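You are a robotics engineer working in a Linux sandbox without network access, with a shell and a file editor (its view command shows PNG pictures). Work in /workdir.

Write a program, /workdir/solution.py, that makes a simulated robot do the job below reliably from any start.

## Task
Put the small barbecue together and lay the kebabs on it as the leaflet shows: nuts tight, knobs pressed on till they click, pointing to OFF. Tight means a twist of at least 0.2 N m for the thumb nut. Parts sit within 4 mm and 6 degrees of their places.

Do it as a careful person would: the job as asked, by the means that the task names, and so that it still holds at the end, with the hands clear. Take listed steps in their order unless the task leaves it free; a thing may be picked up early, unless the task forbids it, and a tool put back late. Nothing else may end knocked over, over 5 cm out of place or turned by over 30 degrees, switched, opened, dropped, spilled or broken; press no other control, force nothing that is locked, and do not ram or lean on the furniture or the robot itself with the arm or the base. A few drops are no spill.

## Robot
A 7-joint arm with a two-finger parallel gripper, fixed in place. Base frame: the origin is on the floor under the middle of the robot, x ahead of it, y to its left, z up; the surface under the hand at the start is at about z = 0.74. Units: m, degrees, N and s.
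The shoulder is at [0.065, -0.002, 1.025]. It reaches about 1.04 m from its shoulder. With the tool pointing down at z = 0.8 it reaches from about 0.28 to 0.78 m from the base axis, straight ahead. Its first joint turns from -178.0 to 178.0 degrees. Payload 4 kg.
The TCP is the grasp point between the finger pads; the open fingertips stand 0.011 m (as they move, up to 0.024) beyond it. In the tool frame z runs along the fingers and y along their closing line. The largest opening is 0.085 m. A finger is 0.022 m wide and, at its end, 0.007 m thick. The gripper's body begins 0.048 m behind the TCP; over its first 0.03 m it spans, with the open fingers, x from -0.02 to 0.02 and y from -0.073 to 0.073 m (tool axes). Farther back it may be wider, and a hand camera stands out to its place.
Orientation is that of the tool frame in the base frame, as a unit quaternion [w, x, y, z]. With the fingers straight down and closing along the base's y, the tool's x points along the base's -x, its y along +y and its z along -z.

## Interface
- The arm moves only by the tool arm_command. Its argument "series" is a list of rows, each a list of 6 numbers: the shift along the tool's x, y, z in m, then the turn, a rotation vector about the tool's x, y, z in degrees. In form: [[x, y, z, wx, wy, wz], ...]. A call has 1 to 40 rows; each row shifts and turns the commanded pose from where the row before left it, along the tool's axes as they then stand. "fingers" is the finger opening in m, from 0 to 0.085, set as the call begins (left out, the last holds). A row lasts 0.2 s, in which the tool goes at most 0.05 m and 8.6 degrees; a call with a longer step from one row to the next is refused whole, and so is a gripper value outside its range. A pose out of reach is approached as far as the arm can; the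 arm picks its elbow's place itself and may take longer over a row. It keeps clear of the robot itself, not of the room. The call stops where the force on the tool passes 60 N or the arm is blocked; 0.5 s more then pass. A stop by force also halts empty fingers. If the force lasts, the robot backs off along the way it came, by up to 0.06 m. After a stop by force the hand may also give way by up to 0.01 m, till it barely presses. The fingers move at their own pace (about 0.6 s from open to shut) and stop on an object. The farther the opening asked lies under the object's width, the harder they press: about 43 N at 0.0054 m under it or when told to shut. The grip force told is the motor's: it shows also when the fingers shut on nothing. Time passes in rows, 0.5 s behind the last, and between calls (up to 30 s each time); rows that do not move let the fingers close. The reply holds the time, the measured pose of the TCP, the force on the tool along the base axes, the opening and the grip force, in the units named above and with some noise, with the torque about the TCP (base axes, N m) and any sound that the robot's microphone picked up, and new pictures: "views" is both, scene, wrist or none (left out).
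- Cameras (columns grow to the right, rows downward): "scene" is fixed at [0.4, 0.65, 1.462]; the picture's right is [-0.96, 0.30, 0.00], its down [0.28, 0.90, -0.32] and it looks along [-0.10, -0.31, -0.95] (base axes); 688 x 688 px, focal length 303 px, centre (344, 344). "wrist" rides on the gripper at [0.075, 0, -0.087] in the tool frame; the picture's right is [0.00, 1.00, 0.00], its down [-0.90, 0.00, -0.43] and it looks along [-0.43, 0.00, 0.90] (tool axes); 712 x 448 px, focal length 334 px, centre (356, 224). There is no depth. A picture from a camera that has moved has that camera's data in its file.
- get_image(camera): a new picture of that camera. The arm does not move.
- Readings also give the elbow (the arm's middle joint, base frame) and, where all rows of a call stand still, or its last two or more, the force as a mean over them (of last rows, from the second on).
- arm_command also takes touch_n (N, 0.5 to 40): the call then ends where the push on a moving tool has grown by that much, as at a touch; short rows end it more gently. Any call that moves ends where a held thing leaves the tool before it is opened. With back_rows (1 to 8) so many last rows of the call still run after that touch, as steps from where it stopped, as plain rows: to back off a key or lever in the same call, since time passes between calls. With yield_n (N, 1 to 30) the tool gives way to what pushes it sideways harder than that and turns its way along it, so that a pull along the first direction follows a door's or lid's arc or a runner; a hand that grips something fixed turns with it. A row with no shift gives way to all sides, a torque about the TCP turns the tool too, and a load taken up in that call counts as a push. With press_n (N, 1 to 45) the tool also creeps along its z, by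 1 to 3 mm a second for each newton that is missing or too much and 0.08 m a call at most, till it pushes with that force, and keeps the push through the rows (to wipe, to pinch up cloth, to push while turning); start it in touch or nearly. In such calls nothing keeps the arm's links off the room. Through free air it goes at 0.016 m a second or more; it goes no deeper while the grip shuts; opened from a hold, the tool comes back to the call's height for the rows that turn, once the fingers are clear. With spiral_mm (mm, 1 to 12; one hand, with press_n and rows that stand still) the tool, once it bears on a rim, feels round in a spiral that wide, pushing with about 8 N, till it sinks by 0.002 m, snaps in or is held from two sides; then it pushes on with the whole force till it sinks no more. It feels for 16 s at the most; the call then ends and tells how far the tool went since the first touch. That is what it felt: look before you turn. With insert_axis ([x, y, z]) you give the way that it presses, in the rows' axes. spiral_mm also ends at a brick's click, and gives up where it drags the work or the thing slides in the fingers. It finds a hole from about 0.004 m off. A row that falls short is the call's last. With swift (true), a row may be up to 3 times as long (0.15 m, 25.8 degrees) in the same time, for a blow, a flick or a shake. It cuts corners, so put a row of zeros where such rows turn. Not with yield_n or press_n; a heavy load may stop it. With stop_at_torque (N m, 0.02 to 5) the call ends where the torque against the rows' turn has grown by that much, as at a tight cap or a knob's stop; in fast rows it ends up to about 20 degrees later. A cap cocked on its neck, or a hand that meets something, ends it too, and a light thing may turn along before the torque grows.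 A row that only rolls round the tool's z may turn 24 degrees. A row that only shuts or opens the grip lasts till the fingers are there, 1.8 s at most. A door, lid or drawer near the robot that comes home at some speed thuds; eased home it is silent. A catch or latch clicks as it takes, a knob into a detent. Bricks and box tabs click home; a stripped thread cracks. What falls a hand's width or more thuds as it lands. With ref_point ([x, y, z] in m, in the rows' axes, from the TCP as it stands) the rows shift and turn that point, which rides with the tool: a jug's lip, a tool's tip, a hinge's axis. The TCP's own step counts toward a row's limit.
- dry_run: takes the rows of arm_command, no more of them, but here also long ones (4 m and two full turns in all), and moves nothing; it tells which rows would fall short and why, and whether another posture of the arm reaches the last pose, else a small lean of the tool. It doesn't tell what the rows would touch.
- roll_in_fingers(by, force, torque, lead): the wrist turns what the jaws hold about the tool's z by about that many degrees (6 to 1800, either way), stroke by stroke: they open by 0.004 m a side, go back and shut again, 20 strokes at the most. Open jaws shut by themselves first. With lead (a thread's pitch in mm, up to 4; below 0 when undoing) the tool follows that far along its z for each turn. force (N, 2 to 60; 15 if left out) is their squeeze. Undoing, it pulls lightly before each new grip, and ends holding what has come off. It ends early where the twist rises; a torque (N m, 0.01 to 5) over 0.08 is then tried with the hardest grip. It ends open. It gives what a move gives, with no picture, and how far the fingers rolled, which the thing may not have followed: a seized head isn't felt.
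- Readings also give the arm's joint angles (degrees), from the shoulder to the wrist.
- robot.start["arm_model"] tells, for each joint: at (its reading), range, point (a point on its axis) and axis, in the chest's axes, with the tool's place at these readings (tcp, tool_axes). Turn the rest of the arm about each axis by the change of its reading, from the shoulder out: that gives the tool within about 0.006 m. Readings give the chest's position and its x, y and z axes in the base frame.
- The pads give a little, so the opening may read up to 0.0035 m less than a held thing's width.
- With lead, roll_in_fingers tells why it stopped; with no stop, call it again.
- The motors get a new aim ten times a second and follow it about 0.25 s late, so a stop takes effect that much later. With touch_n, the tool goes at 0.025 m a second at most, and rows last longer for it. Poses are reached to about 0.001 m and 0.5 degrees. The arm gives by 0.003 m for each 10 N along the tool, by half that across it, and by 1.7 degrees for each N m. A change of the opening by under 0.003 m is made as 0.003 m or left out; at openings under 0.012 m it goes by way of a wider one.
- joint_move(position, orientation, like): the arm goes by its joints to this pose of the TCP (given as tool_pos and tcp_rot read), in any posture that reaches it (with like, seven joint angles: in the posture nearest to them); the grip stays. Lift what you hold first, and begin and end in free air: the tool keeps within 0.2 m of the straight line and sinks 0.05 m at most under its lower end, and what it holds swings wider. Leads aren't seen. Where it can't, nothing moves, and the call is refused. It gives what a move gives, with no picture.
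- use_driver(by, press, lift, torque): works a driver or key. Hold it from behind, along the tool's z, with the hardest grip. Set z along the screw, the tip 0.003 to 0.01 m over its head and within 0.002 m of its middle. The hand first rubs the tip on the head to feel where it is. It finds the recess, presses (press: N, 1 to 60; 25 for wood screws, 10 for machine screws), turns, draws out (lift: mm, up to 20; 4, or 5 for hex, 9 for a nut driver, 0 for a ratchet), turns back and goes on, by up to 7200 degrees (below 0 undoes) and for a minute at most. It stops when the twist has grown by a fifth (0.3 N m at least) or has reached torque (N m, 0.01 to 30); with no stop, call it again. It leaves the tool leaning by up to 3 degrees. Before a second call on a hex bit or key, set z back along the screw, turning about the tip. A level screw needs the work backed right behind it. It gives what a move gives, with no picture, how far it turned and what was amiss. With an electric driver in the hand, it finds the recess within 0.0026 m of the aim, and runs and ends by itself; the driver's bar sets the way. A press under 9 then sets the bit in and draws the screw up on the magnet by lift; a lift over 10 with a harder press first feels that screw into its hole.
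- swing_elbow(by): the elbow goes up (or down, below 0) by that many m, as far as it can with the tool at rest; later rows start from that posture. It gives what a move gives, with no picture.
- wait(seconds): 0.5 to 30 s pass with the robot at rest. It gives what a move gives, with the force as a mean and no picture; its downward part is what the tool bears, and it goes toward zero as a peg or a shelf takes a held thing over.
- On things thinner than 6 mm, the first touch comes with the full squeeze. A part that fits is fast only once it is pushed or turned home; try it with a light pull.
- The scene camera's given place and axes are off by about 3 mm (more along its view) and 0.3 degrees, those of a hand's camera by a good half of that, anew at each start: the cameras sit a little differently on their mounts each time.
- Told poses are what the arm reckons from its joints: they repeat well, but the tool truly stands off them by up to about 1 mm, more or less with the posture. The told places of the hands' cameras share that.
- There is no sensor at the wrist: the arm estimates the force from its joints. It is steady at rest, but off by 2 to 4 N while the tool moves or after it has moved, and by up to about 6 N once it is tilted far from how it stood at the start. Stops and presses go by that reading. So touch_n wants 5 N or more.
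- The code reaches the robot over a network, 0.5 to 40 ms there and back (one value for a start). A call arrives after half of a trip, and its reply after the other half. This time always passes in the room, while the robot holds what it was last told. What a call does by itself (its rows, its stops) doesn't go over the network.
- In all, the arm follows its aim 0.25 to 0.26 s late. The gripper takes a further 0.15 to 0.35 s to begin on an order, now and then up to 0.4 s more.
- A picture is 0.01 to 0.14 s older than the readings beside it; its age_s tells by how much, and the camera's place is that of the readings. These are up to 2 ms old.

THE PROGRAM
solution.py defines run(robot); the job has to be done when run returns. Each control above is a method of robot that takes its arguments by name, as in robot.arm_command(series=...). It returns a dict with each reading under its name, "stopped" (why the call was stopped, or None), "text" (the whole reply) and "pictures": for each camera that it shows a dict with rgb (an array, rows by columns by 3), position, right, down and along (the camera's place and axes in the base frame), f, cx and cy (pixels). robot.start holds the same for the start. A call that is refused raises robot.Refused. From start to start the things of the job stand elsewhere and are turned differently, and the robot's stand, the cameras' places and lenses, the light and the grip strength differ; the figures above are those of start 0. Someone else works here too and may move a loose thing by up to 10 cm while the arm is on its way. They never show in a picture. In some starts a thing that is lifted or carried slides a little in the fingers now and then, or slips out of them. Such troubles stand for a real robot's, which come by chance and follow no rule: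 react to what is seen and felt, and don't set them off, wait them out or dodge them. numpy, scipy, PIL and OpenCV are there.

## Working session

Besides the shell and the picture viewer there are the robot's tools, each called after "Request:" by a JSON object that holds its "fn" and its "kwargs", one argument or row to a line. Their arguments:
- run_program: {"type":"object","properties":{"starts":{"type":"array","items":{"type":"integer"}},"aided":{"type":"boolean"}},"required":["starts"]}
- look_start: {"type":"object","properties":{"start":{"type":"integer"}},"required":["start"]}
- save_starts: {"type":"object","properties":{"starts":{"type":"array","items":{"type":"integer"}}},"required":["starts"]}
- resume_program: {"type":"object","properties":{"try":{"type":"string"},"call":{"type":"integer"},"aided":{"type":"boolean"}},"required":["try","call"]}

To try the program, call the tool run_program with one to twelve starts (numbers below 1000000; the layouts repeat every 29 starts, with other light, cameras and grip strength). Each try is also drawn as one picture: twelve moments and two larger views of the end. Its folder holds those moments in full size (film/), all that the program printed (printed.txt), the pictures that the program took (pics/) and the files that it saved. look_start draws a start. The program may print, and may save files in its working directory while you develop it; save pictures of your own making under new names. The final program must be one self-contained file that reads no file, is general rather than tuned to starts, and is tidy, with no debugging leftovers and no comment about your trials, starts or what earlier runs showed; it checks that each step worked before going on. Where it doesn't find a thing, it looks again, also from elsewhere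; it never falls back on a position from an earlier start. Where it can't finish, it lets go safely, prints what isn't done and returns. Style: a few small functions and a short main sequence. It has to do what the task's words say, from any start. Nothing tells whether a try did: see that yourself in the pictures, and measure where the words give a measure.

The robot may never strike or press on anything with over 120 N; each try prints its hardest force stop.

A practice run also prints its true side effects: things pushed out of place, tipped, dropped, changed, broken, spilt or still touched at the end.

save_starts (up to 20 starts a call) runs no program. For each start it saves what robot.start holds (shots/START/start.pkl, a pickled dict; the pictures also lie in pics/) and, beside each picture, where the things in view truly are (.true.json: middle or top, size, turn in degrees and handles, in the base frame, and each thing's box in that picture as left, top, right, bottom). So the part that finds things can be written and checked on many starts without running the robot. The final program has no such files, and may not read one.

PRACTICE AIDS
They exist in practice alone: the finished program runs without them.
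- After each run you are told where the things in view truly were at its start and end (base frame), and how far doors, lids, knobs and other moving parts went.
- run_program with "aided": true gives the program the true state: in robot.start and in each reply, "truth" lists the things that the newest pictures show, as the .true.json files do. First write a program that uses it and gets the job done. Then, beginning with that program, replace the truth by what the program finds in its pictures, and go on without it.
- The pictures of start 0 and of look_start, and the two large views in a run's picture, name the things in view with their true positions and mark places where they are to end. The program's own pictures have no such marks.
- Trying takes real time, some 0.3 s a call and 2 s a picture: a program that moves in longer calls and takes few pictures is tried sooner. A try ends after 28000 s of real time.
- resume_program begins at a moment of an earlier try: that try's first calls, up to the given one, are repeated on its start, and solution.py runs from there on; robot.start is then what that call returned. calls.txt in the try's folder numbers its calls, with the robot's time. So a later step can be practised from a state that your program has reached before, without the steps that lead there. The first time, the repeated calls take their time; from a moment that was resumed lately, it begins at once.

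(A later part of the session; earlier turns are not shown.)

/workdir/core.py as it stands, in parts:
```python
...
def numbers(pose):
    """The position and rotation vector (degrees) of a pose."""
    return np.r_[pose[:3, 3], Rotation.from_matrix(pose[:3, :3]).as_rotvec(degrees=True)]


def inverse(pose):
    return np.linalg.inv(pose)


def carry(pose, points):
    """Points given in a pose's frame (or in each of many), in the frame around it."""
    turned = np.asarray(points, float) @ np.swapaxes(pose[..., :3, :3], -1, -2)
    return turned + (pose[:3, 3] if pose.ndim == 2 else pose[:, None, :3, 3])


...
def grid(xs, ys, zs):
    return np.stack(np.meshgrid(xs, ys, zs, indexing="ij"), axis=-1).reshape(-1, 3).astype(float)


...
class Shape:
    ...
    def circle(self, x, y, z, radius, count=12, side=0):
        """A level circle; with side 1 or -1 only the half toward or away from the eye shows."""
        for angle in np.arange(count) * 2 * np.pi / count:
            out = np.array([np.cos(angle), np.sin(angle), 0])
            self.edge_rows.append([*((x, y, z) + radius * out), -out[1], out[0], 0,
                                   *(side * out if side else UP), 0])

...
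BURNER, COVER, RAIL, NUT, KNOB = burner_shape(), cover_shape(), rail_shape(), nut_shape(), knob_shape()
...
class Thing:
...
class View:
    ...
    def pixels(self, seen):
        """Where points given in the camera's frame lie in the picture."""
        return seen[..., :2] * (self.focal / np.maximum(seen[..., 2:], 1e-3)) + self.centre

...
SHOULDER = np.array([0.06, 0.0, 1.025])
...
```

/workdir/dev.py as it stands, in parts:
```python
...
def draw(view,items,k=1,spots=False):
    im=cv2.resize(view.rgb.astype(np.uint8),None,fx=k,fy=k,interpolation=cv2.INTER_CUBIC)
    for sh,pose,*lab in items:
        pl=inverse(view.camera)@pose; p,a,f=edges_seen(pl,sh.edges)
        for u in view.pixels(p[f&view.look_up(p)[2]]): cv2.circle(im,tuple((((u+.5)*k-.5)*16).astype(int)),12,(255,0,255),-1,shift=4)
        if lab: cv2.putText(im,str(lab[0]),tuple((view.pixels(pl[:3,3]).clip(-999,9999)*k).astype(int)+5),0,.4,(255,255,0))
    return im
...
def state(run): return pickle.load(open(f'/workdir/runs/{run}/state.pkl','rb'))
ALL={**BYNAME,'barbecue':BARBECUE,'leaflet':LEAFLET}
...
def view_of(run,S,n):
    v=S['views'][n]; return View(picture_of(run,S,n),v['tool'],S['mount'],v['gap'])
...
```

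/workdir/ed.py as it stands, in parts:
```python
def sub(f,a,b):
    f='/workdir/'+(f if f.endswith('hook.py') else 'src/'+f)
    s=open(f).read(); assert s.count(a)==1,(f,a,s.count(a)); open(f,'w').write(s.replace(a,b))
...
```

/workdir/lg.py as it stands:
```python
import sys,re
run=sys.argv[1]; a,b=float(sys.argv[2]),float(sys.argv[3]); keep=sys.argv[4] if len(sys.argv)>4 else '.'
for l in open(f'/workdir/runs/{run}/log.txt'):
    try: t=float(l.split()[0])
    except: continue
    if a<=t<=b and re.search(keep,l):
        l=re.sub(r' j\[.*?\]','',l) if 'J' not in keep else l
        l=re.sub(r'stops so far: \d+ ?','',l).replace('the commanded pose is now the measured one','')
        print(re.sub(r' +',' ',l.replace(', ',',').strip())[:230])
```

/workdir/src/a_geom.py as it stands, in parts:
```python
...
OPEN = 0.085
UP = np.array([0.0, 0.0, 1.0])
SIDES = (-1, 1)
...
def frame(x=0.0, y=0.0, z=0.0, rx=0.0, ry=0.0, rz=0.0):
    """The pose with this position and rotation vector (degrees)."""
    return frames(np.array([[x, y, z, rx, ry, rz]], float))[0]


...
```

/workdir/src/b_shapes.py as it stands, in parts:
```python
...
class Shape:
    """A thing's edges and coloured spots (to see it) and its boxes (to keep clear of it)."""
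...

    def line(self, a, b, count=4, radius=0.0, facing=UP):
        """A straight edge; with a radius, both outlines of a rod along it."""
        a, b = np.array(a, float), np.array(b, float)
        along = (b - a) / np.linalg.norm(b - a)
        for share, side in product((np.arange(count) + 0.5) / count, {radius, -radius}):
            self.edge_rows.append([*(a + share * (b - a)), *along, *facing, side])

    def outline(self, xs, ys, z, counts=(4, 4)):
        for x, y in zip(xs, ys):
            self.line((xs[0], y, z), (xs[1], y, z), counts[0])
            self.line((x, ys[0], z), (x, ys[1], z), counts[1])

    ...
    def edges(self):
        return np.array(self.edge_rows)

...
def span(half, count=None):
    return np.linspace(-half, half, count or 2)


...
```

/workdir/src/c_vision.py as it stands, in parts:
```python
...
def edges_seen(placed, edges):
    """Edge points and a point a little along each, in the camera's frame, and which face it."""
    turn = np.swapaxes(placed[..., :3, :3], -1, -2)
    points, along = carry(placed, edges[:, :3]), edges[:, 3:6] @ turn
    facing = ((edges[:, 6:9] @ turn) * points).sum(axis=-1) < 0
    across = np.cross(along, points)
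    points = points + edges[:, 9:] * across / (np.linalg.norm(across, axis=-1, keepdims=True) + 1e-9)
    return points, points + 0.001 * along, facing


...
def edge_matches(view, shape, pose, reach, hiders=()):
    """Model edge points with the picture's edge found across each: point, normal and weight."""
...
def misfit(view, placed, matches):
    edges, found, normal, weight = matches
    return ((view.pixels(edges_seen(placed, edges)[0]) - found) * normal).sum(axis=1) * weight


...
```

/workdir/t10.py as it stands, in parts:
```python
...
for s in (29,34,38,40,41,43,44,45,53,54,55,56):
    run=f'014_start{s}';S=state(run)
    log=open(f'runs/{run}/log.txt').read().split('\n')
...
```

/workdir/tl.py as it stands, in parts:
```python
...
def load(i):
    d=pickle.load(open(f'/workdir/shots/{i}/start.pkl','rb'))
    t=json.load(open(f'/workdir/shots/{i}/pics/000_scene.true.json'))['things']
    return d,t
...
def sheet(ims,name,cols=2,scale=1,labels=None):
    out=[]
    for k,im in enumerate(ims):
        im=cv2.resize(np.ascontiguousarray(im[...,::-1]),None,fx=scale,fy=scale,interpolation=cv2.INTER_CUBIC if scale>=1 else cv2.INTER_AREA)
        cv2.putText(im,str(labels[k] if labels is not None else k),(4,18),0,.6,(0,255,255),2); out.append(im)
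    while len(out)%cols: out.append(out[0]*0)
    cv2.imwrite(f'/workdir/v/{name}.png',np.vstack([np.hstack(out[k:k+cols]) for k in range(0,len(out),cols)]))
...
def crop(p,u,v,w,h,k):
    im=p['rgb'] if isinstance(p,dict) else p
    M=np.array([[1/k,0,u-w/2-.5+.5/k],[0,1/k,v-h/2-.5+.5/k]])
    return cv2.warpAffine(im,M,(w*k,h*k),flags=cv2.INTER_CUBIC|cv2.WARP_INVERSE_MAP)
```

```bash
cd /workdir && grep -n "chicken" runs/014_start34/log.txt | head -3;  python3 lg.py 014_start34 1340 1385 | grep -v "fit.*barbecue" | tail -32; python3 - <<'E'
from dev import *
for r in ('014_start34','014_start43','014_start53','014_start41'):
    S=state(r); print(sorted(n for n,v in S['views'].items() if v['tool'] is not None)[-200:] if r[-2:] in('34',) else '')
    print(r,[(a,(numbers(p)).round(3).tolist()) for a,p in S['loose'] if 'keb' not in a or r[-2:]=='34'])
E
```

```text
761: 1410.4 do inner right chicken kebab
762: 1410.4 pick inner right chicken kebab
763: 1410.4 find inner right chicken kebab
1351.3 line_up outer left lamb kebab
1357.5 #402 arm_ 27 {} p[0.3256,0.3301,0.9139] F[0.2,0.9,-2.7] g0.0173/15.2
1358.4 #403 arm_ 2 {} p[0.3267,0.3307,0.9099] F[-0.1,1.7,-2.2] g0.0173/14.7
1358.4 inspect
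1358.4 fit 404 lamb kebab [-0.1,0.1,-0.2,-0.0,0.2,0.1] 0.41
1358.4 fit 404 lamb kebab [-1.0,0.2,-4.2,0.2,1.7,0.1] 0.37
1360.0 #405 arm_ 4 {} p[0.3267,0.3314,0.8794] F[0.3,0.6,-2.4] g0.0173/15.3
1360.0 inspect
1360.0 fit 406 lamb kebab [-0.1,-0.2,-0.2,0.1,0.2,-0.1] 0.35
1360.0 fit 406 lamb kebab [-0.4,-0.5,-11.1,-0.0,5.1,-0.2] 0.61
1360.0 insert
1362.2 #407 arm_ 7 {'touch_n': 8} p[0.3269,0.3315,0.8602] F[0.0,0.7,1.6] g0.0173/14.9
1362.2 left [0.3,0.4,0.9,0.2,0.1,-0.1]
1364.1 #408 arm_ 5 {'fingers': 0.033} p[0.3269,0.3313,0.8588] F[-0.1,0.9,-0.9] g0.0326/0.0
1366.0 #409 arm_ 7 {} p[0.3269,0.331,0.9387] F[-0.3,1.1,-2.2] g0.0326/0.0
1368.3 #410 arm_ 5 {'fingers': 0.085} p[0.3269,0.331,0.9386] F[-0.3,1.1,-2.2] g0.0847/0.0
1368.3 confirm outer left lamb kebab
1368.3 fit 411 lamb kebab [0.7,0.0,0.4,0.0,0.3,-0.1] 0.99
1368.3 fit 411 lamb kebab [0.7,0.1,0.8,0.4,0.2,-0.1] 0.99
1368.3 do inner left lamb kebab
1368.3 pick inner left lamb kebab
1368.3 find inner left lamb kebab
1368.3 found [642.9,34.3,744.0,0.0,0.0,32.5] grasp [-90.0,0.0,28.0,-0.0,0.0,0.0] 0.0
1373.1 #412 arm_ 20 {} p[0.5671,-0.0144,0.9118] F[-0.3,1.6,-1.7] g0.0847/0.0
1373.1 find inner left lamb kebab
1373.1 found [643.2,35.1,744.0,0.0,0.0,31.8] grasp [-90.0,0.0,28.0,-0.0,0.0,0.0] 0.0
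1375.5 #414 arm_ 5 {'fingers': 0.033} p[0.567,-0.0141,0.9119] F[-0.3,1.5,-1.7] g0.0333/0.2
1377.0 #415 arm_ 5 {} p[0.5667,-0.0126,0.8173] F[-0.1,0.6,-1.9] g0.0333/0.1
1378.3 #417 arm_ 3 {} p[0.5674,-0.0121,0.8022] F[-0.7,-0.2,-0.5] g0.0333/0.1
1380.4 #418 arm_ 8 {'touch_n': 10} p[0.5667,-0.0115,0.7718] F[-0.4,1.5,-1.8] g0.0333/0.1
1382.3 #419 arm_ 5 {'fingers': 0.023} p[0.5676,-0.0123,0.7719] F[-0.5,1.8,-1.9] g0.0231/0.1
1384.2 #420 arm_ 5 {'fingers': 0.015} p[0.5675,-0.0123,0.7719] F[-0.4,1.8,-1.8] g0.0177/7.4
[6, 8, 11, 13, 16, 18, 20, 22, 25, 27, 30, 35, 38, 40, 42, 44, 46, 52, 56, 59, 66, 69, 71, 73, 75, 77, 83, 85, 88, 93, 96, 98, 100, 105, 107, 110, 117, 120, 122, 127, 129, 132, 137, 139, 141, 143, 145, 147, 153, 157, 161, 166, 169, 171, 173, 175, 177, 182, 184, 188, 195, 198, 200, 202, 214, 217, 220, 225, 228, 230, 243, 245, 249, 256, 259, 261, 263, 265, 278, 280, 284, 291, 294, 296, 308, 310, 313, 318, 321, 323, 325, 343, 346, 350, 357, 361, 363, 365, 367, 369, 386, 388, 391, 401, 404, 406, 411, 413, 416, 424, 427, 429, 431, 433, 435, 441, 443, 446, 458, 460, 463, 476, 478, 481, 495, 497, 500, 514, 516, 519, 531, 533, 536, 550, 552, 555, 569, 571, 574, 588]
014_start34 [('tray', [0.687, -0.031, 0.74, 0.0, 0.0, 31.733]), ('chicken kebab', [0.671, -0.009, 0.744, 0.0, 0.0, 31.783]), ('chicken kebab', [0.726, -0.099, 0.744, 0.0, 0.0, 30.403])]

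014_start43 [('tray', [0.774, -0.182, 0.74, 0.0, 0.0, 39.813]), ('gas knob', [0.551, -0.107, 0.74, -0.0, -0.0, -146.024]), ('gas knob', [0.441, -0.156, 0.74, 0.0, 0.0, 15.462]), ('thumb nut', [0.443, -0.042, 0.74, 0.0, 0.0, 0.0])]

014_start53 [('skewer rail', [0.209, 0.652, 0.74, 0.0, 0.0, 15.908]), ('thumb nut', [0.2, 0.37, 0.74, 0.0, 0.0, 0.0]), ('skewer rail', [0.335, 0.591, 0.74, 0.0, 0.0, 39.414]), ('thumb nut', [0.481, 0.45, 0.74, 0.0, 0.0, 0.0]), ('tray', [0.797, -0.037, 0.74, 0.0, 0.0, 36.53]), ('gas knob', [0.368, 0.167, 0.74, 0.0, 0.0, -4.274]), ('thumb nut', [0.694, 0.101, 0.74, 0.0, 0.0, 0.0]), ('gas knob', [0.563, -0.008, 0.74, 0.0, 0.0, 48.245]), ('thumb nut', [0.475, 0.005, 0.74, 0.0, 0.0, 0.0])]

014_start41 [('tray', [0.27, -0.533, 0.74, 0.0, 0.0, 142.685])]
```

```bash
cd /workdir && python3 - <<'E'
from dev import *
out=[]
def one(run,n):
    S=state(run); v=view_of(run,S,n); last={}
    for m,name,p,q,sp,g in S['fits']:
        if m==n and q>.5: last[name,tuple(p[:3,3].round(2))]=(p,q)
    out.append(draw(v,[(ALL[a[0]],v.camera@p,round(q,2)) for a,(p,q) in last.items() if a[0]!='barbecue'],1.2))
one('014_start34',446); one('014_start34',406); one('014_start41',449)
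S=state('014_start53'); ns=sorted(n for n,v in S['views'].items() if v['tool'] is not None and n>100); print(ns[:8]); one('014_start53',ns[0])
sheet(out,'a',2)
E
```

```text
[104, 107, 110, 113, 116, 119, 122, 125]
```

View /workdir/v/a.png

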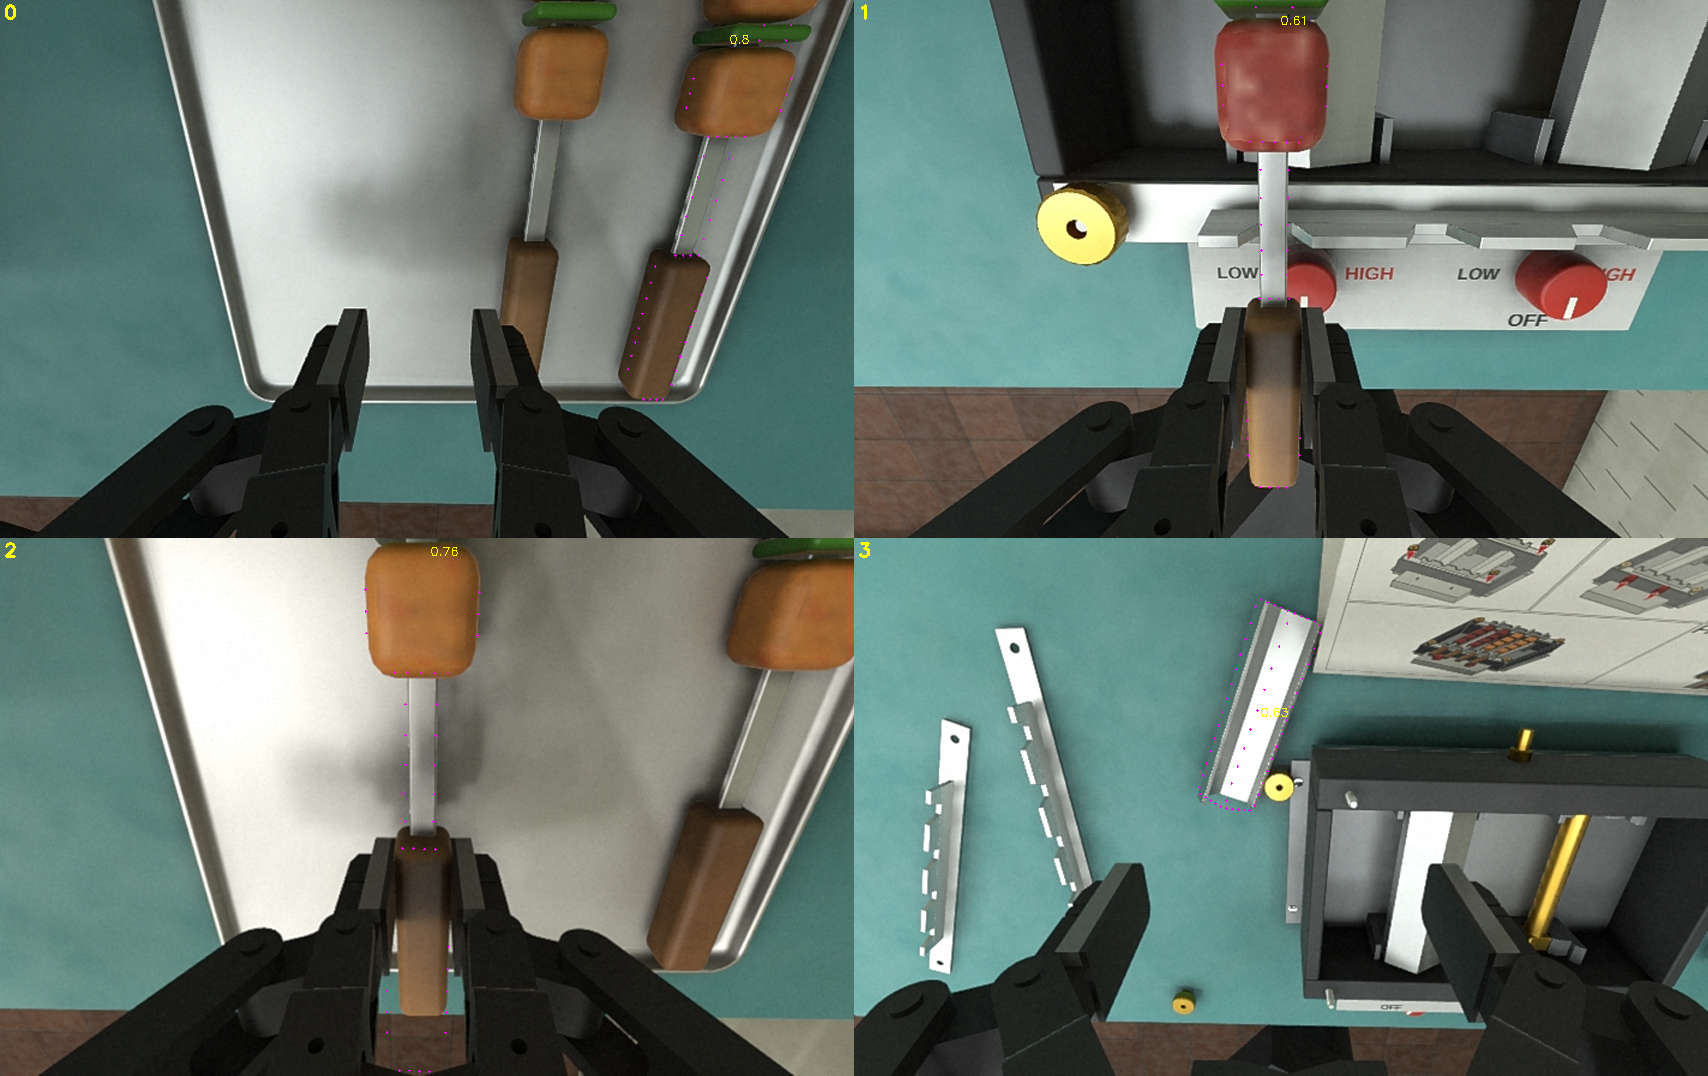

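```bash
cd /workdir && cat t4.py | head -30; python3 - <<'E'
from dev import *
S=state('014_start43'); B=S['barbecue']
for a,p in S['first']: print(a,numbers(inverse(B)@p).round(3).tolist())
print([(a,numbers(inverse(B)@p).round(3).tolist()) for a,p in S['loose']], numbers(B).round(3))
E
python3 lg.py 014_start43 990 1010 | head -8
```

```text
from dev import *
B=pickle.load(open('B.pkl','rb'))
out=[]; ids=[int(a) for a in sys.argv[1:]]
for i in ids:
    d,t=load(i); b=B[i][0]; T=[Thing(BARBECUE,b)]+[true_thing(x) for x in t if x['name'] in BYNAME]
    if i not in (4,24,26): T.append(Thing(LEAFLET,B[i][1]))
    K=[x.pose for x in T if x.shape in (LAMB,CHICKEN)]
    if len(K)==4: p=K[0].copy(); p[:3,3]=np.mean([k[:3,3] for k in K],0)-.004*UP; T.append(Thing(TRAY,p))
    im=np.full((460,900,3),255,np.uint8); px=lambda P:(np.array([450,260])-carry(inverse(b),P)[...,[1,0]]*700).astype(np.int32)
    for x in T:
        for box in x.shape.boxes: cv2.polylines(im,[cv2.convexHull(px(carry(x.pose,grid(*box.T))))],True,{NUT:(200,150,0),KNOB:(255,0,0),BURNER:(200,150,0)}.get(x.shape,(0,0,0)),1)
    for r in (.25,.72,.8,.9): cv2.circle(im,tuple(map(int,px(SHOULDER))),int(r*700),(0,160,255),1)
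    out.append(im)
sheet(out,'a',2,1,ids)
barbecue [0.0, -0.0, 0.0, 0.0, 0.0, 0.0]
leaflet [0.287, 0.081, 0.001, 0.0, 0.0, -9.655]
skewer rail [-0.046, 0.416, 0.001, 0.0, 0.0, 2.829]
burner tube [-0.126, 0.247, 0.001, 0.0, 0.0, -32.26]
burner tube [-0.121, 0.345, 0.001, 0.0, 0.0, 11.183]
thumb nut [-0.208, 0.043, 0.001, 0.0, 0.0, -30.528]
thumb nut [-0.02, 0.242, 0.001, 0.0, 0.0, -30.528]
flame cover [0.059, 0.323, 0.001, 0.0, 0.0, -13.937]
flame cover [0.128, 0.223, 0.001, 0.0, 0.0, -11.35]
skewer rail [0.046, 0.528, 0.001, 0.0, 0.0, 8.675]
thumb nut [0.192, -0.103, 0.001, 0.0, 0.0, -30.528]
tray [0.067, -0.428, 0.001, 0.0, 0.0, 9.269]
lamb kebab [0.067, -0.448, 0.005, 0.0, 0.0, 9.265]
lamb kebab [0.05, -0.345, 0.005, 0.0, 0.0, 9.397]
chicken kebab [0.076, -0.499, 0.005, 0.0, 0.0, 9.493]
chicken kebab [0.059, -0.396, 0.005, 0.0, 0.0, 9.314]
gas knob [-0.09, -0.243, 0.001, 0.0, 0.0, 176.85]
gas knob [-0.209, -0.231, 0.001, 0.0, 0.0, -31.691]
thumb nut [-0.15, -0.133, 0.001, 0.0, 0.0, -30.528]
[('tray', [0.063, -0.422, 0.001, 0.0, 0.0, 9.285]), ('lamb kebab', [0.068, -0.448, 0.005, 0.0, 0.0, 9.17]), ('lamb kebab', [0.051, -0.346, 0.005, 0.0, 0.0, 9.201]), ('chicken kebab', [0.076, -0.5, 0.005, 0.0, 0.0, 9.302]), ('chicken kebab', [0.06, -0.397, 0.005, 0.0, 0.0, 9.142]), ('gas knob', [-0.09, -0.244, 0.001, -0.0, -0.0, -176.552]), ('gas knob', [-0.21, -0.231, 0.001, 0.0, 0.0, -15.066]), ('thumb nut', [-0.15, -0.134, 0.001, 0.0, 0.0, -30.528])] [ 0.505  0.149  0.739  0.     0.    30.528]
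996.5 #296 arm_ 18 {} p[0.2905,0.3141,1.0705] F[-1.7,-0.2,1.0] g0.0851/0.1
998.1 #297 join 0 {'position': [0.2909799292339275,0.31405936188543637,1.0702500000000001],'orientation': [-0.056991538717309505,0.9424386510146884,0.2560170025901347,0.20740455147612047],'like': [64.35804181745497,30.0,0.0,80.0,0
999.1 #298 arm_ 2 {} p[0.2919,0.3138,1.069] F[-1.2,0.6,1.5] g0.0851/0.1
1004.4 #300 arm_ 12 {} p[0.2079,0.5185,1.0701] F[-0.2,0.3,1.4] g0.0851/0.0
1005.7 #301 arm_ 4 {} p[0.1646,0.5291,1.0689] F[-0.3,-0.9,1.5] g0.0851/0.1
```

```bash
cd /workdir && cat t3.py; cat > t4.py <<'E'
from dev import *
def plan_view(T,b):
    im=np.full((460,900,3),255,np.uint8); px=lambda P:(np.array([450,280])-carry(inverse(b),P)[...,[1,0]]*700).astype(np.int32)
    for x in T:
        for box in x.shape.boxes: cv2.polylines(im,[cv2.convexHull(px(carry(x.pose,grid(*box.T))))],True,{NUT:(200,150,0),KNOB:(255,0,0),BURNER:(200,150,0)}.get(x.shape,(0,0,0)),1)
    for r in (.25,.72,.8,.9): cv2.circle(im,tuple(map(int,px(SHOULDER))),int(r*700),(0,160,255),1)
    return im
if __name__=='__main__':
    out=[]
    for run in sys.argv[1:]:
        S=state(run); out.append(plan_view([Thing(ALL[a],p) for a,p in S['first']],S['barbecue']))
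    sheet(out,'a',2,1,sys.argv[1:])
E
python3 t4.py 014_start55 014_start43 014_start53 014_start54
```

```text
from dev import *
B=pickle.load(open('B.pkl','rb'))
ids=[int(a) for a in sys.argv[1:]] or range(29)
for i in ids:
    d,t=load(i); t0=time.time()
    f=Fitter(types.SimpleNamespace(start=d)); w=f.world; w.barbecue=B[i][0]; w.fixed=[Thing(BARBECUE,B[i][0])]
    if i not in (4,24,26): w.fixed.append(Thing(LEAFLET,B[i][1]))
    w.loose=[true_thing(x) for x in t if x['name'] in BYNAME]
    K=[x.pose for x in w.loose if x.shape in (LAMB,CHICKEN)]
    if len(K)==4: p=K[0].copy(); p[:3,3]=np.mean([k[:3,3] for k in K],0)-.004*UP; w.loose.append(Thing(TRAY,p))
    o=[]
    for st in STEPS:
        c=[(*f.best_grasp(x,st),x) for x in w.loose if x.shape is st.shape]
        if c:
            cost,g,x=min(c,key=lambda c:c[0]); w.loose.remove(x); g=g and g.approach
            if cost>3: o.append(f"{st.shape.name[:5]} r{np.hypot(*(x.pose[:2,3]-SHOULDER[:2])):.2f} c{cost:.1f}"+(f" x{g[0,3]:.2f} l{slant(g):.0f}"+('R' if abs(g[2,1])>.05 else '') if g is not None else ''))
        w.fixed.append(Thing(st.shape,w.barbecue@st.seat))
    print(i,round(time.time()-t0,1),' | '.join(o))
```

View /workdir/v/a.png

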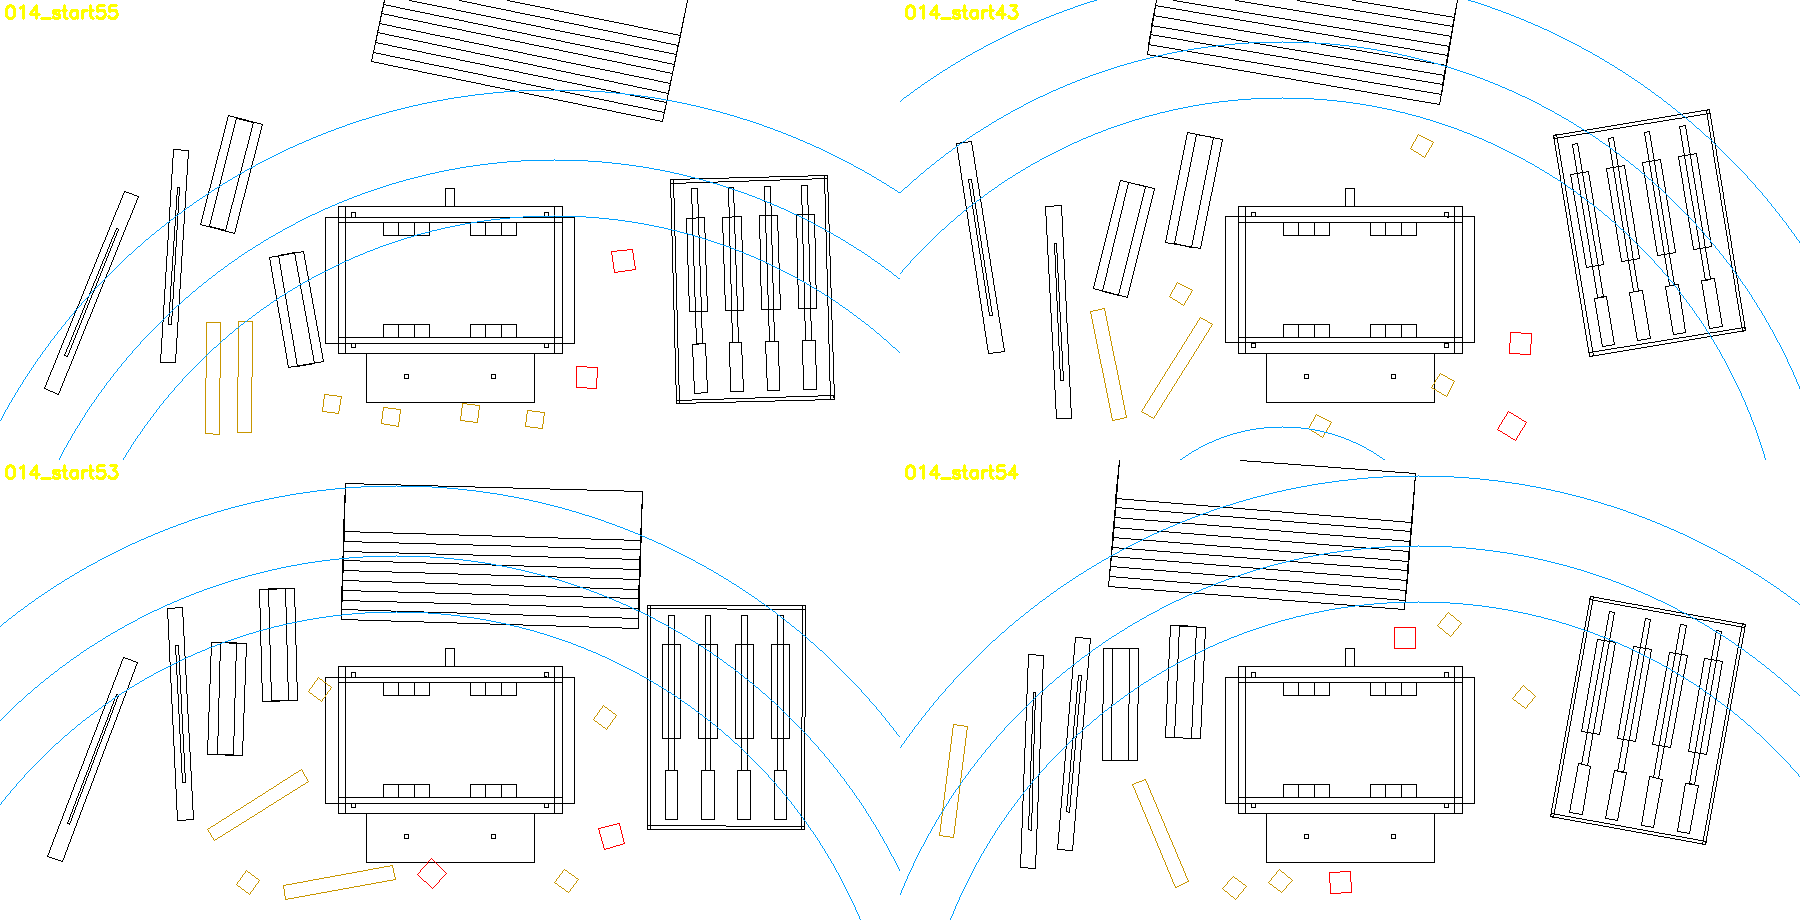

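```bash
cd /workdir
python3 - <<'E'
import json
t=json.load(open('/workdir/shots/0/pics/000_scene.true.json'))
seen=set()
for x in t['things']:
    if x['name'] not in seen: print(x); seen.add(x['name'])
print([k for k in t])
E
cat > a.py <<'E'
from dev import *
out=[]
for run,ns in (('014_start45',None),):
    S=state(run)
    ns=sorted({m for m,a,p,q,sp,g in S['fits'] if 'kebab' in a and q>.85 and np.linalg.norm(p[:3,3])<.3})
    print(ns)
    for n in ns:
        v=view_of(run,S,n)
        for m,a,p,q,sp,g in S['fits']:
            if m==n and 'kebab' in a and q>.85:
                e=carry(inverse(p),[0,0,0]); print(n,a,(e*1000).round(), end=' | ')
        print()
E
python3 a.py | cut -c1-200 | head -30
```

```text
{'name': 'burner tube', 'centre': [0.206, 0.519, 0.75], 'size': [0.02, 0.159, 0.02], 'yaw': 141.0, 'tilt': 0, 'foot_top_z': [0.74, 0.76], 'box': [389, 334, 417, 398]}
{'name': 'flame cover', 'centre': [0.164, 0.64, 0.754], 'size': [0.05, 0.159, 0.027], 'yaw': -33.0, 'tilt': 0, 'foot_top_z': [0.74, 0.767], 'box': [421, 373, 456, 446]}
{'name': 'skewer rail', 'centre': [-0.057, 0.62, 0.755], 'size': [0.304, 0.022, 0.03], 'yaw': -97.0, 'tilt': 0, 'foot_top_z': [0.74, 0.77], 'box': [494, 316, 547, 438]}
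{'name': 'lamb kebab', 'centre': [0.741, 0.135, 0.756], 'size': [0.026, 0.292, 0.024], 'yaw': -32.0, 'tilt': 0, 'foot_top_z': [0.744, 0.768], 'box': [134, 242, 188, 340]}
{'name': 'chicken kebab', 'centre': [0.785, 0.107, 0.756], 'size': [0.026, 0.292, 0.024], 'yaw': -32.0, 'tilt': 0, 'foot_top_z': [0.744, 0.768], 'box': [115, 238, 171, 335]}
{'name': 'gas knob', 'centre': [0.464, 0.139, 0.75], 'size': [0.032, 0.032, 0.021], 'yaw': 65.0, 'tilt': 0, 'foot_top_z': [0.74, 0.761], 'box': [259, 257, 272, 271]}
{'name': 'thumb nut', 'centre': [0.17, 0.327, 0.748], 'size': [0.026, 0.026, 0.016], 'yaw': 79.0, 'tilt': 0, 'foot_top_z': [0.74, 0.756], 'box': [385, 288, 395, 299]}
['time_s', 'things']
[398, 401, 409, 420, 422, 425, 435, 437, 442, 444, 447, 458, 460, 462, 467, 469, 472, 484, 486, 488, 490, 492, 497]
398 lamb kebab [-17.   0. 255.] | 398 lamb kebab [ -16. -105.  255.] | 398 chicken kebab [-17. -52. 255.] | 398 chicken kebab [-17.  52. 255.] | 
401 lamb kebab [-16.  -1. 161.] | 401 lamb kebab [ -13. -103.  161.] | 
409 lamb kebab [-23.  -1. 120.] | 
420 lamb kebab [-23.  -1. 198.] | 420 lamb kebab [-23.  -2. 198.] | 
422 lamb kebab [-15.  -2. 257.] | 422 chicken kebab [-15.  50. 257.] | 422 chicken kebab [-18. 155. 257.] | 
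425 lamb kebab [-15.  -1. 161.] | 
435 lamb kebab [-16.  -1. 117.] | 435 lamb kebab [-18.  -1. 119.] | 
437 lamb kebab [-17.  -1. 117.] | 
442 lamb kebab [-18.  -0. 198.] | 442 lamb kebab [-18.  -1. 198.] | 
444 chicken kebab [-16.  -1. 255.] | 444 chicken kebab [-15. 102. 255.] | 
447 chicken kebab [-16.  -0. 161.] | 
458 chicken kebab [-18.  -1. 117.] | 458 chicken kebab [-21.  -1. 117.] | 
460 chicken kebab [-18.  -1. 117.] | 460 chicken kebab [-18.  -1. 118.] | 
462 chicken kebab [-18.  -1. 118.] | 462 chicken kebab [-18.  -1. 118.] | 
467 chicken kebab [-20.  -0. 196.] | 467 chicken kebab [-18.  -0. 195.] | 
469 chicken kebab [-16.   1. 257.] | 
472 chicken kebab [-15.  -1. 161.] | 
484 chicken kebab [-23.  -2. 118.] | 484 chicken kebab [-24.  -1. 119.] | 
486 chicken kebab [-24.  -2. 118.] | 486 chicken kebab [-24.  -2. 119.] | 
488 chicken kebab [-24.  -2. 118.] | 488 chicken kebab [-24.  -2. 119.] | 
490 chicken kebab [-23.  -2. 119.] | 490 chicken kebab [-23.  -2. 119.] | 
492 chicken kebab [-24.  -2. 119.] | 492 chicken kebab [-24.  -2. 119.] | 
497 chicken kebab [-22.  -1. 197.] | 497 chicken kebab [-21.  -0. 197.] | 
```

```bash
cd /workdir && cat > a.py <<'E'
from dev import *
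out=[]
def cropat(run,n,k=3):
    S=state(run); v=view_of(run,S,n); return v.rgb
a=cropat('014_start45',409); b=cropat('014_start45',460); c=cropat('014_start38',413)
S=state('014_start38'); ns=sorted(n for n,v in S['views'].items() if v['tool'] is not None and n>421)
ims=[crop(a,356,224,140,448,2),crop(b,356,224,140,448,2),crop(c,400,224,200,448,2)]
for n in ns[:1]: ims.append(crop(cropat('014_start38',n),380,224,300,448,2))
cv2.imwrite('v/a.png',np.hstack(ims)[...,::-1])
E
python3 a.py
```

```text
(no output)
```

View /workdir/v/a.png

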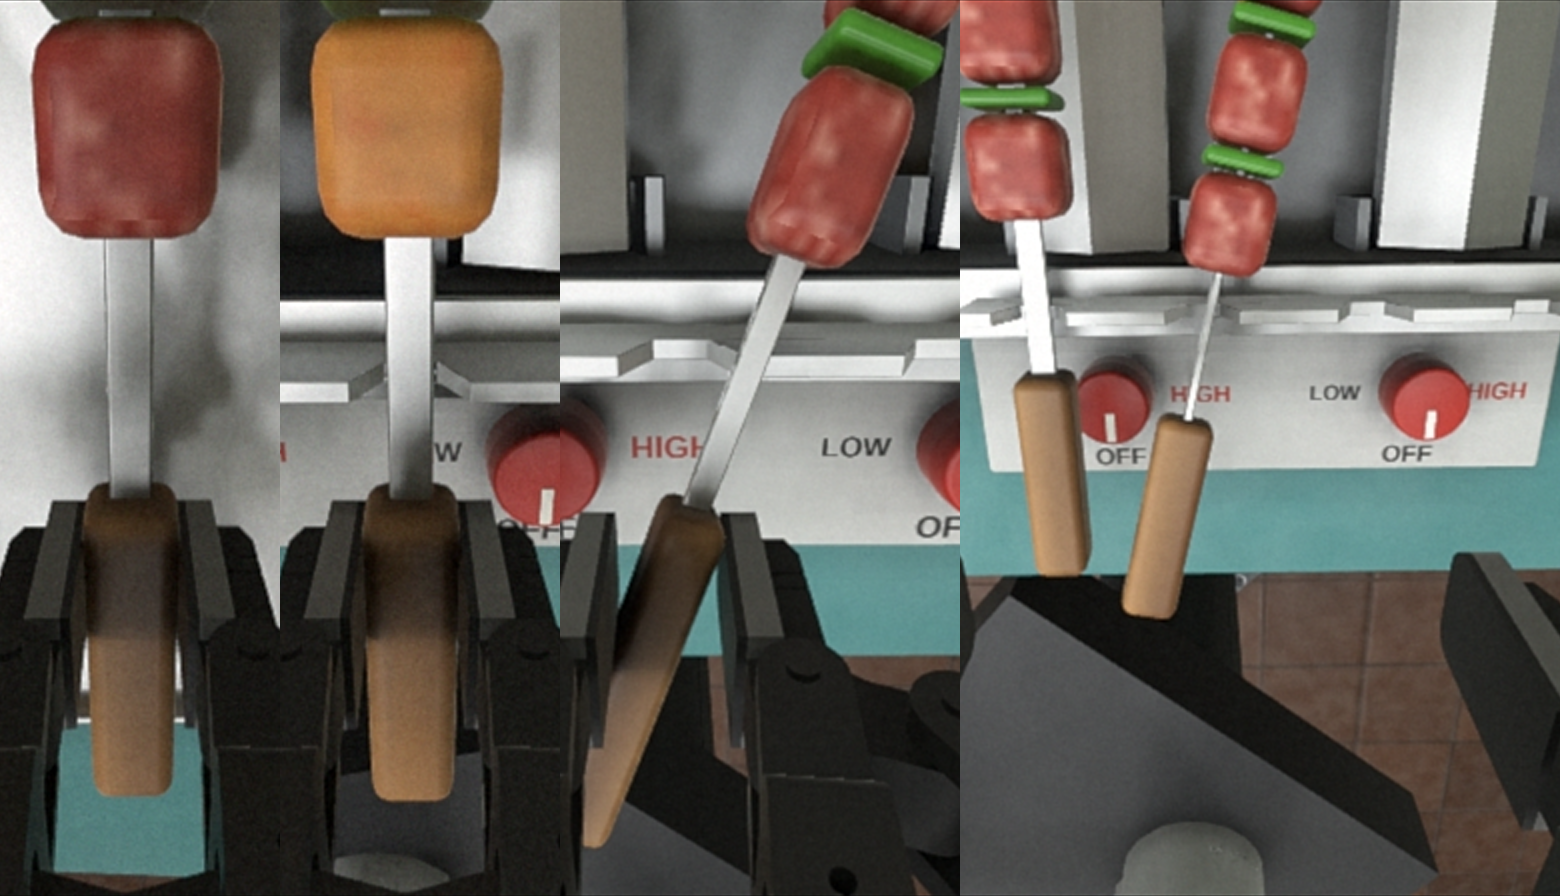

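```bash
cd /workdir && cat > e1.py <<'E'
from ed import *
sub('src/b_shapes.py','''    def line(self, a, b, count=4, radius=0.0, facing=UP):
        """A straight edge; with a radius, both outlines of a rod along it."""
        a, b = np.array(a, float), np.array(b, float)
        along = (b - a) / np.linalg.norm(b - a)
        for share, side in product((np.arange(count) + 0.5) / count, {radius, -radius}):
            self.edge_rows.append([*(a + share * (b - a)), *along, *facing, side])
''','''    def line(self, a, b, count=4, facing=UP, radius=0.0):
        """A straight edge that shows from the side it faces; a rounded one stands out by its radius."""
        a, b = np.array(a, float), np.array(b, float)
        along = (b - a) / np.linalg.norm(b - a)
        for share in (np.arange(count) + 0.5) / count:
            self.edge_rows.append([*(a + share * (b - a)), *along, *facing, radius])

    def rod(self, a, b, count, radius):
        for side in SIDES:
            self.line(a, b, count, ANY_SIDE, side * radius)

    def block(self, xs, half, zs, rounding, counts):
        """The outline of a block with rounded edges, seen from above; counts go along x and y."""
        low, high = np.array([xs[0], -half, zs[0]]) + rounding, np.array([xs[1], half, zs[1]]) - rounding
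        corners = np.array([low, (high[0], low[1], 0), high, (low[0], high[1], 0)]) * (1, 1, 0)
        for a, b, count in zip(corners, np.roll(corners, -1, axis=0), 2 * counts):
            outward = np.cross(b - a, UP) / np.linalg.norm(b - a)
            self.line(a + low[2] * UP, b + low[2] * UP, count, outward, -rounding)
            self.line(a + high[2] * UP, b + high[2] * UP, count, -outward, -rounding)
''')
sub('src/a_geom.py','UP = np.array([0.0, 0.0, 1.0])','UP, ANY_SIDE = np.array([0.0, 0.0, 1.0]), np.zeros(3)')
import re
s=open('src/b_shapes.py').read()
s=re.sub(r'shape\.line\((.*), radius=([\d.]+)\)',r'shape.rod(\1, \2)',s)
open('src/b_shapes.py','w').write(s)
sub('src/c_vision.py',"* points).sum(axis=-1) < 0","* points).sum(axis=-1) <= 0")
E
cat ed.py; python3 e1.py; cat > ba2.py <<'E'
from dev import *
names='h0 h1 hw hh hr c0 cl cw ch cr sw tip zb'.split()
p0=np.array([-.146,-.076,.0088,.0088,.003,-.0305,.027,.013,.012,.005,.0038,.146,0])
def model(p):
    h0,h1,hw,hh,hr,c0,cl,cw,ch,cr,sw,tip,zb=p; s=Shape('k')
    s.block((h0,h1),hw,(.012-hh,.012+hh),hr,(8,4))
    for k in range(4): s.block((c0+.034*k,c0+.034*k+cl),cw,(.012-ch,.012+ch),cr,(3,3))
    s.outline((-.068,-.036),span(sw),.013,(5,0)); s.outline((.11,tip),span(sw),.013,(4,0)); s.line((tip,-.002,.013),(tip,.002,.013),2)
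    e=s.edges.copy(); e[:,2]+=zb; e[:,6:9]=s.edges[:,6:9]; s.__dict__['edges']=e
    return s
obs=[]
for s in (34,40,41,44,45,54,56):
    run=f'014_start{s}';S=state(run); seen={}
    for m,a,p,q,sp,g in S['fits']:
        if 'kebab' in a and q>.85 and np.linalg.norm(p[:3,3])<.34 and sp[2]==0: seen[m,tuple(p[:3,3].round(2))]=p
    cache_={}
    for (m,_),p in seen.items():
        if m not in cache_: cache_[m]=view_of(run,S,m)
        obs.append([cache_[m],cache_[m].camera@p])
obs=obs[::2]; print(len(obs))
p=p0.copy()
for reach in (4,3,2.5,2,2):
    sh=model(p); M=[]
    for v,pose in obs:
        e,f,n,w=edge_matches(v,sh,pose,reach)
        idx=[np.where((sh.edges==r).all(1))[0][0] for r in e]; M.append((idx,f,n,w))
    # per view pose
    def res(x):
        E=model(p+x[:len(p)]*1e-3).edges; r=[]
        for (v,pose),(idx,f,n,w),c in zip(obs,M,x[len(p):].reshape(-1,3)):
            r.append(misfit(v,inverse(v.camera)@pose@frame(c[0]*1e-3,c[1]*1e-3,0,0,0,c[2]),(E[idx],f,n,w)))
        return np.r_[np.concatenate(r),x[:len(p)]*.3,x[len(p):]*.05,(p[0]+x[0]*1e-3+.146)*1e5]
    from scipy.sparse import lil_matrix
    x0=np.zeros(len(p)+3*len(obs)); J=lil_matrix((len(res(x0)),len(x0))); k=0
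    for i,m in enumerate(M):
        J[k:k+len(m[0]),:len(p)]=1; J[k:k+len(m[0]),len(p)+3*i:len(p)+3*i+3]=1; k+=len(m[0])
    for i in range(len(x0)): J[k+i,i]=1
    J[-1,0]=1
    r=least_squares(res,x0,jac_sparsity=J,loss='cauchy',f_scale=.7,max_nfev=12,x_scale='jac')
    p=p+r.x[:len(p)]*1e-3
    for o,c in zip(obs,r.x[len(p):].reshape(-1,3)): o[1]=o[1]@frame(c[0]*1e-3,c[1]*1e-3,0,0,0,c[2])
    print(dict(zip(names,(p*1e3).round(2).tolist())),np.median(abs(r.fun)).round(2))
E
time python3 ba2.py
```

```text
def sub(f,a,b):
    f='/workdir/'+(f if f.endswith('hook.py') else 'src/'+f)
    s=open(f).read(); assert s.count(a)==1,(f,a,s.count(a)); open(f,'w').write(s.replace(a,b))
def cut(f,a,b,new):
    f='/workdir/src/'+f; s=open(f).read(); assert s.count(a)==1,(f,a,s.count(a)); i=s.index(a); j=s.index(b,i+1) if b else len(s); open(f,'w').write(s[:i]+new+s[j:])
71Traceback (most recent call last):
  File "/workdir/e1.py", line 2, in <module>
    sub('src/b_shapes.py','''    def line(self, a, b, count=4, radius=0.0, facing=UP):
    ~~~^^^^^^^^^^^^^^^^^^^^^^^^^^^^^^^^^^^^^^^^^^^^^^^^^^^^^^^^^^^^^^^^^^^^^^^^^^^^^^^
            """A straight edge; with a radius, both outlines of a rod along it."""
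            ^^^^^^^^^^^^^^^^^^^^^^^^^^^^^^^^^^^^^^^^^^^^^^^^^^^^^^^^^^^^^^^^^^^^^^
    ...<22 lines>...
                self.line(a + high[2] * UP, b + high[2] * UP, count, -outward, -rounding)
                ^^^^^^^^^^^^^^^^^^^^^^^^^^^^^^^^^^^^^^^^^^^^^^^^^^^^^^^^^^^^^^^^^^^^^^^^^
    ''')
    ^^^^
  File "/workdir/ed.py", line 3, in sub
    s=open(f).read(); assert s.count(a)==1,(f,a,s.count(a)); open(f,'w').write(s.replace(a,b))
      ~~~~^^^
FileNotFoundError: [Errno 2] No such file or directory: '/workdir/src/src/b_shapes.py'
Traceback (most recent call last):
  File "/workdir/ba2.py", line 23, in <module>
    sh=model(p); M=[]
  File "/workdir/ba2.py", line 6, in model
    s.block((h0,h1),hw,(.012-hh,.012+hh),hr,(8,4))
    ^^^^^^^
AttributeError: 'Shape' object has no attribute 'block'

real	0m1.435s
user	0m1.458s
sys	0m0.099s
```

```bash
cd /workdir && git init -q . 2>/dev/null; printf 'runs\nshots\npics\nv\nstart0\n__pycache__\n*.pkl\n' > .gitignore; git add -A >/dev/null 2>&1; git -c user.name=a -c user.email=a@b commit -qm "before run 015" ; sed -i "s#sub('src/#sub('#" e1.py && python3 e1.py && time python3 ba2.py
```

```text
71
{'h0': -146.01, 'h1': -76.79, 'hw': 8.84, 'hh': 8.66, 'hr': 3.21, 'c0': -30.36, 'cl': 26.77, 'cw': 12.75, 'ch': 12.01, 'cr': 5.97, 'sw': 3.72, 'tip': 146.12, 'zb': -0.02} 0.22
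{'h0': -146.0, 'h1': -76.87, 'hw': 8.85, 'hh': 8.58, 'hr': 3.32, 'c0': -30.32, 'cl': 26.7, 'cw': 12.75, 'ch': 11.95, 'cr': 6.17, 'sw': 3.68, 'tip': 146.14, 'zb': 0.06} 0.19
{'h0': -146.0, 'h1': -76.87, 'hw': 8.86, 'hh': 8.55, 'hr': 3.36, 'c0': -30.29, 'cl': 26.7, 'cw': 12.75, 'ch': 11.86, 'cr': 6.22, 'sw': 3.68, 'tip': 146.37, 'zb': 0.09} 0.17
{'h0': -146.0, 'h1': -76.86, 'hw': 8.87, 'hh': 8.56, 'hr': 3.39, 'c0': -30.28, 'cl': 26.72, 'cw': 12.76, 'ch': 11.84, 'cr': 6.26, 'sw': 3.68, 'tip': 146.43, 'zb': 0.1} 0.16
{'h0': -146.0, 'h1': -76.85, 'hw': 8.87, 'hh': 8.55, 'hr': 3.4, 'c0': -30.26, 'cl': 26.73, 'cw': 12.76, 'ch': 11.81, 'cr': 6.29, 'sw': 3.69, 'tip': 146.51, 'zb': 0.1} 0.16bash: git: command not found

real	0m8.987s
user	0m8.944s
sys	0m0.211s
```

```bash
cd /workdir && cp -r src src_014 && python3 - <<'E'
s=open('ba2.py').read()
i=s.index('names='); j=s.index('obs=[]')
new='''KIND=sys.argv[1]
if KIND=='flame':
    names='L W eave ridge'.split(); p0=np.array([.0797,.025,.015,.028])
    def model(p):
        L,W,e,r=p; s=Shape('c'); s.line((-L,0,r),(L,0,r),10)
        for side in SIDES:
            s.line((-L,side*W,e),(L,side*W,e),14)
            for x in span(L): s.line((x,side*W,e),(x,0,r),5)
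        return s
if KIND=='burner':
    names='L b0 W H r zc'.split(); p0=np.array([.079,.0646,.0097,.02,.009,.01])
    def model(p):
        L,b,W,H,r,zc=p; s=Shape('c')
        for end in SIDES: s.outline((end*b,end*L),span(W),H,(3,5))
        s.rod((-.06,0,zc),(.06,0,zc),12,r); return s
'''
s=s[:i]+new+s[j:]
s=s.replace("'kebab' in a","KIND in a").replace(",(p[0]+x[0]*1e-3+.146)*1e5",",0").replace("obs=obs[::2];","")
open('ba3.py','w').write(s)
E
python3 ba3.py flame | tail -2; python3 ba3.py burner | tail -2
cat > a.py <<'E'
from dev import *
out=[]
for run,name in (('014_start45','thumb nut'),('014_start54','thumb nut'),('014_start45','gas knob'),('014_start45','burner tube')):
    S=state(run); c=[]
    for m,a,p,q,sp,g in S['fits']:
        if a==name and q>.85:
            e=carry(inverse(p),[0,0,0]); d=np.linalg.norm(e); c.append((np.degrees(np.arccos(e[2]/d))/d**.5,m,p))
    c.sort(key=lambda x:-x[0]); done=set()
    for _,m,p in c:
        if m in done: continue
        v=view_of(run,S,m); u=v.pixels(carry(p,(0,0,.01)))
        if (u>35).all() and (u<v.size-35).all():
            out.append(crop(v.rgb,*u,80,80,4)); done.add(m)
        if len(done)==3: break
sheet(out,'a',6)
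E
python3 a.py
```

```text
  File "/workdir/ba3.py", line 26
    print(len(obs))
                   ^
IndentationError: unindent does not match any outer indentation level
  File "/workdir/ba3.py", line 26
    print(len(obs))
                   ^
IndentationError: unindent does not match any outer indentation level
```

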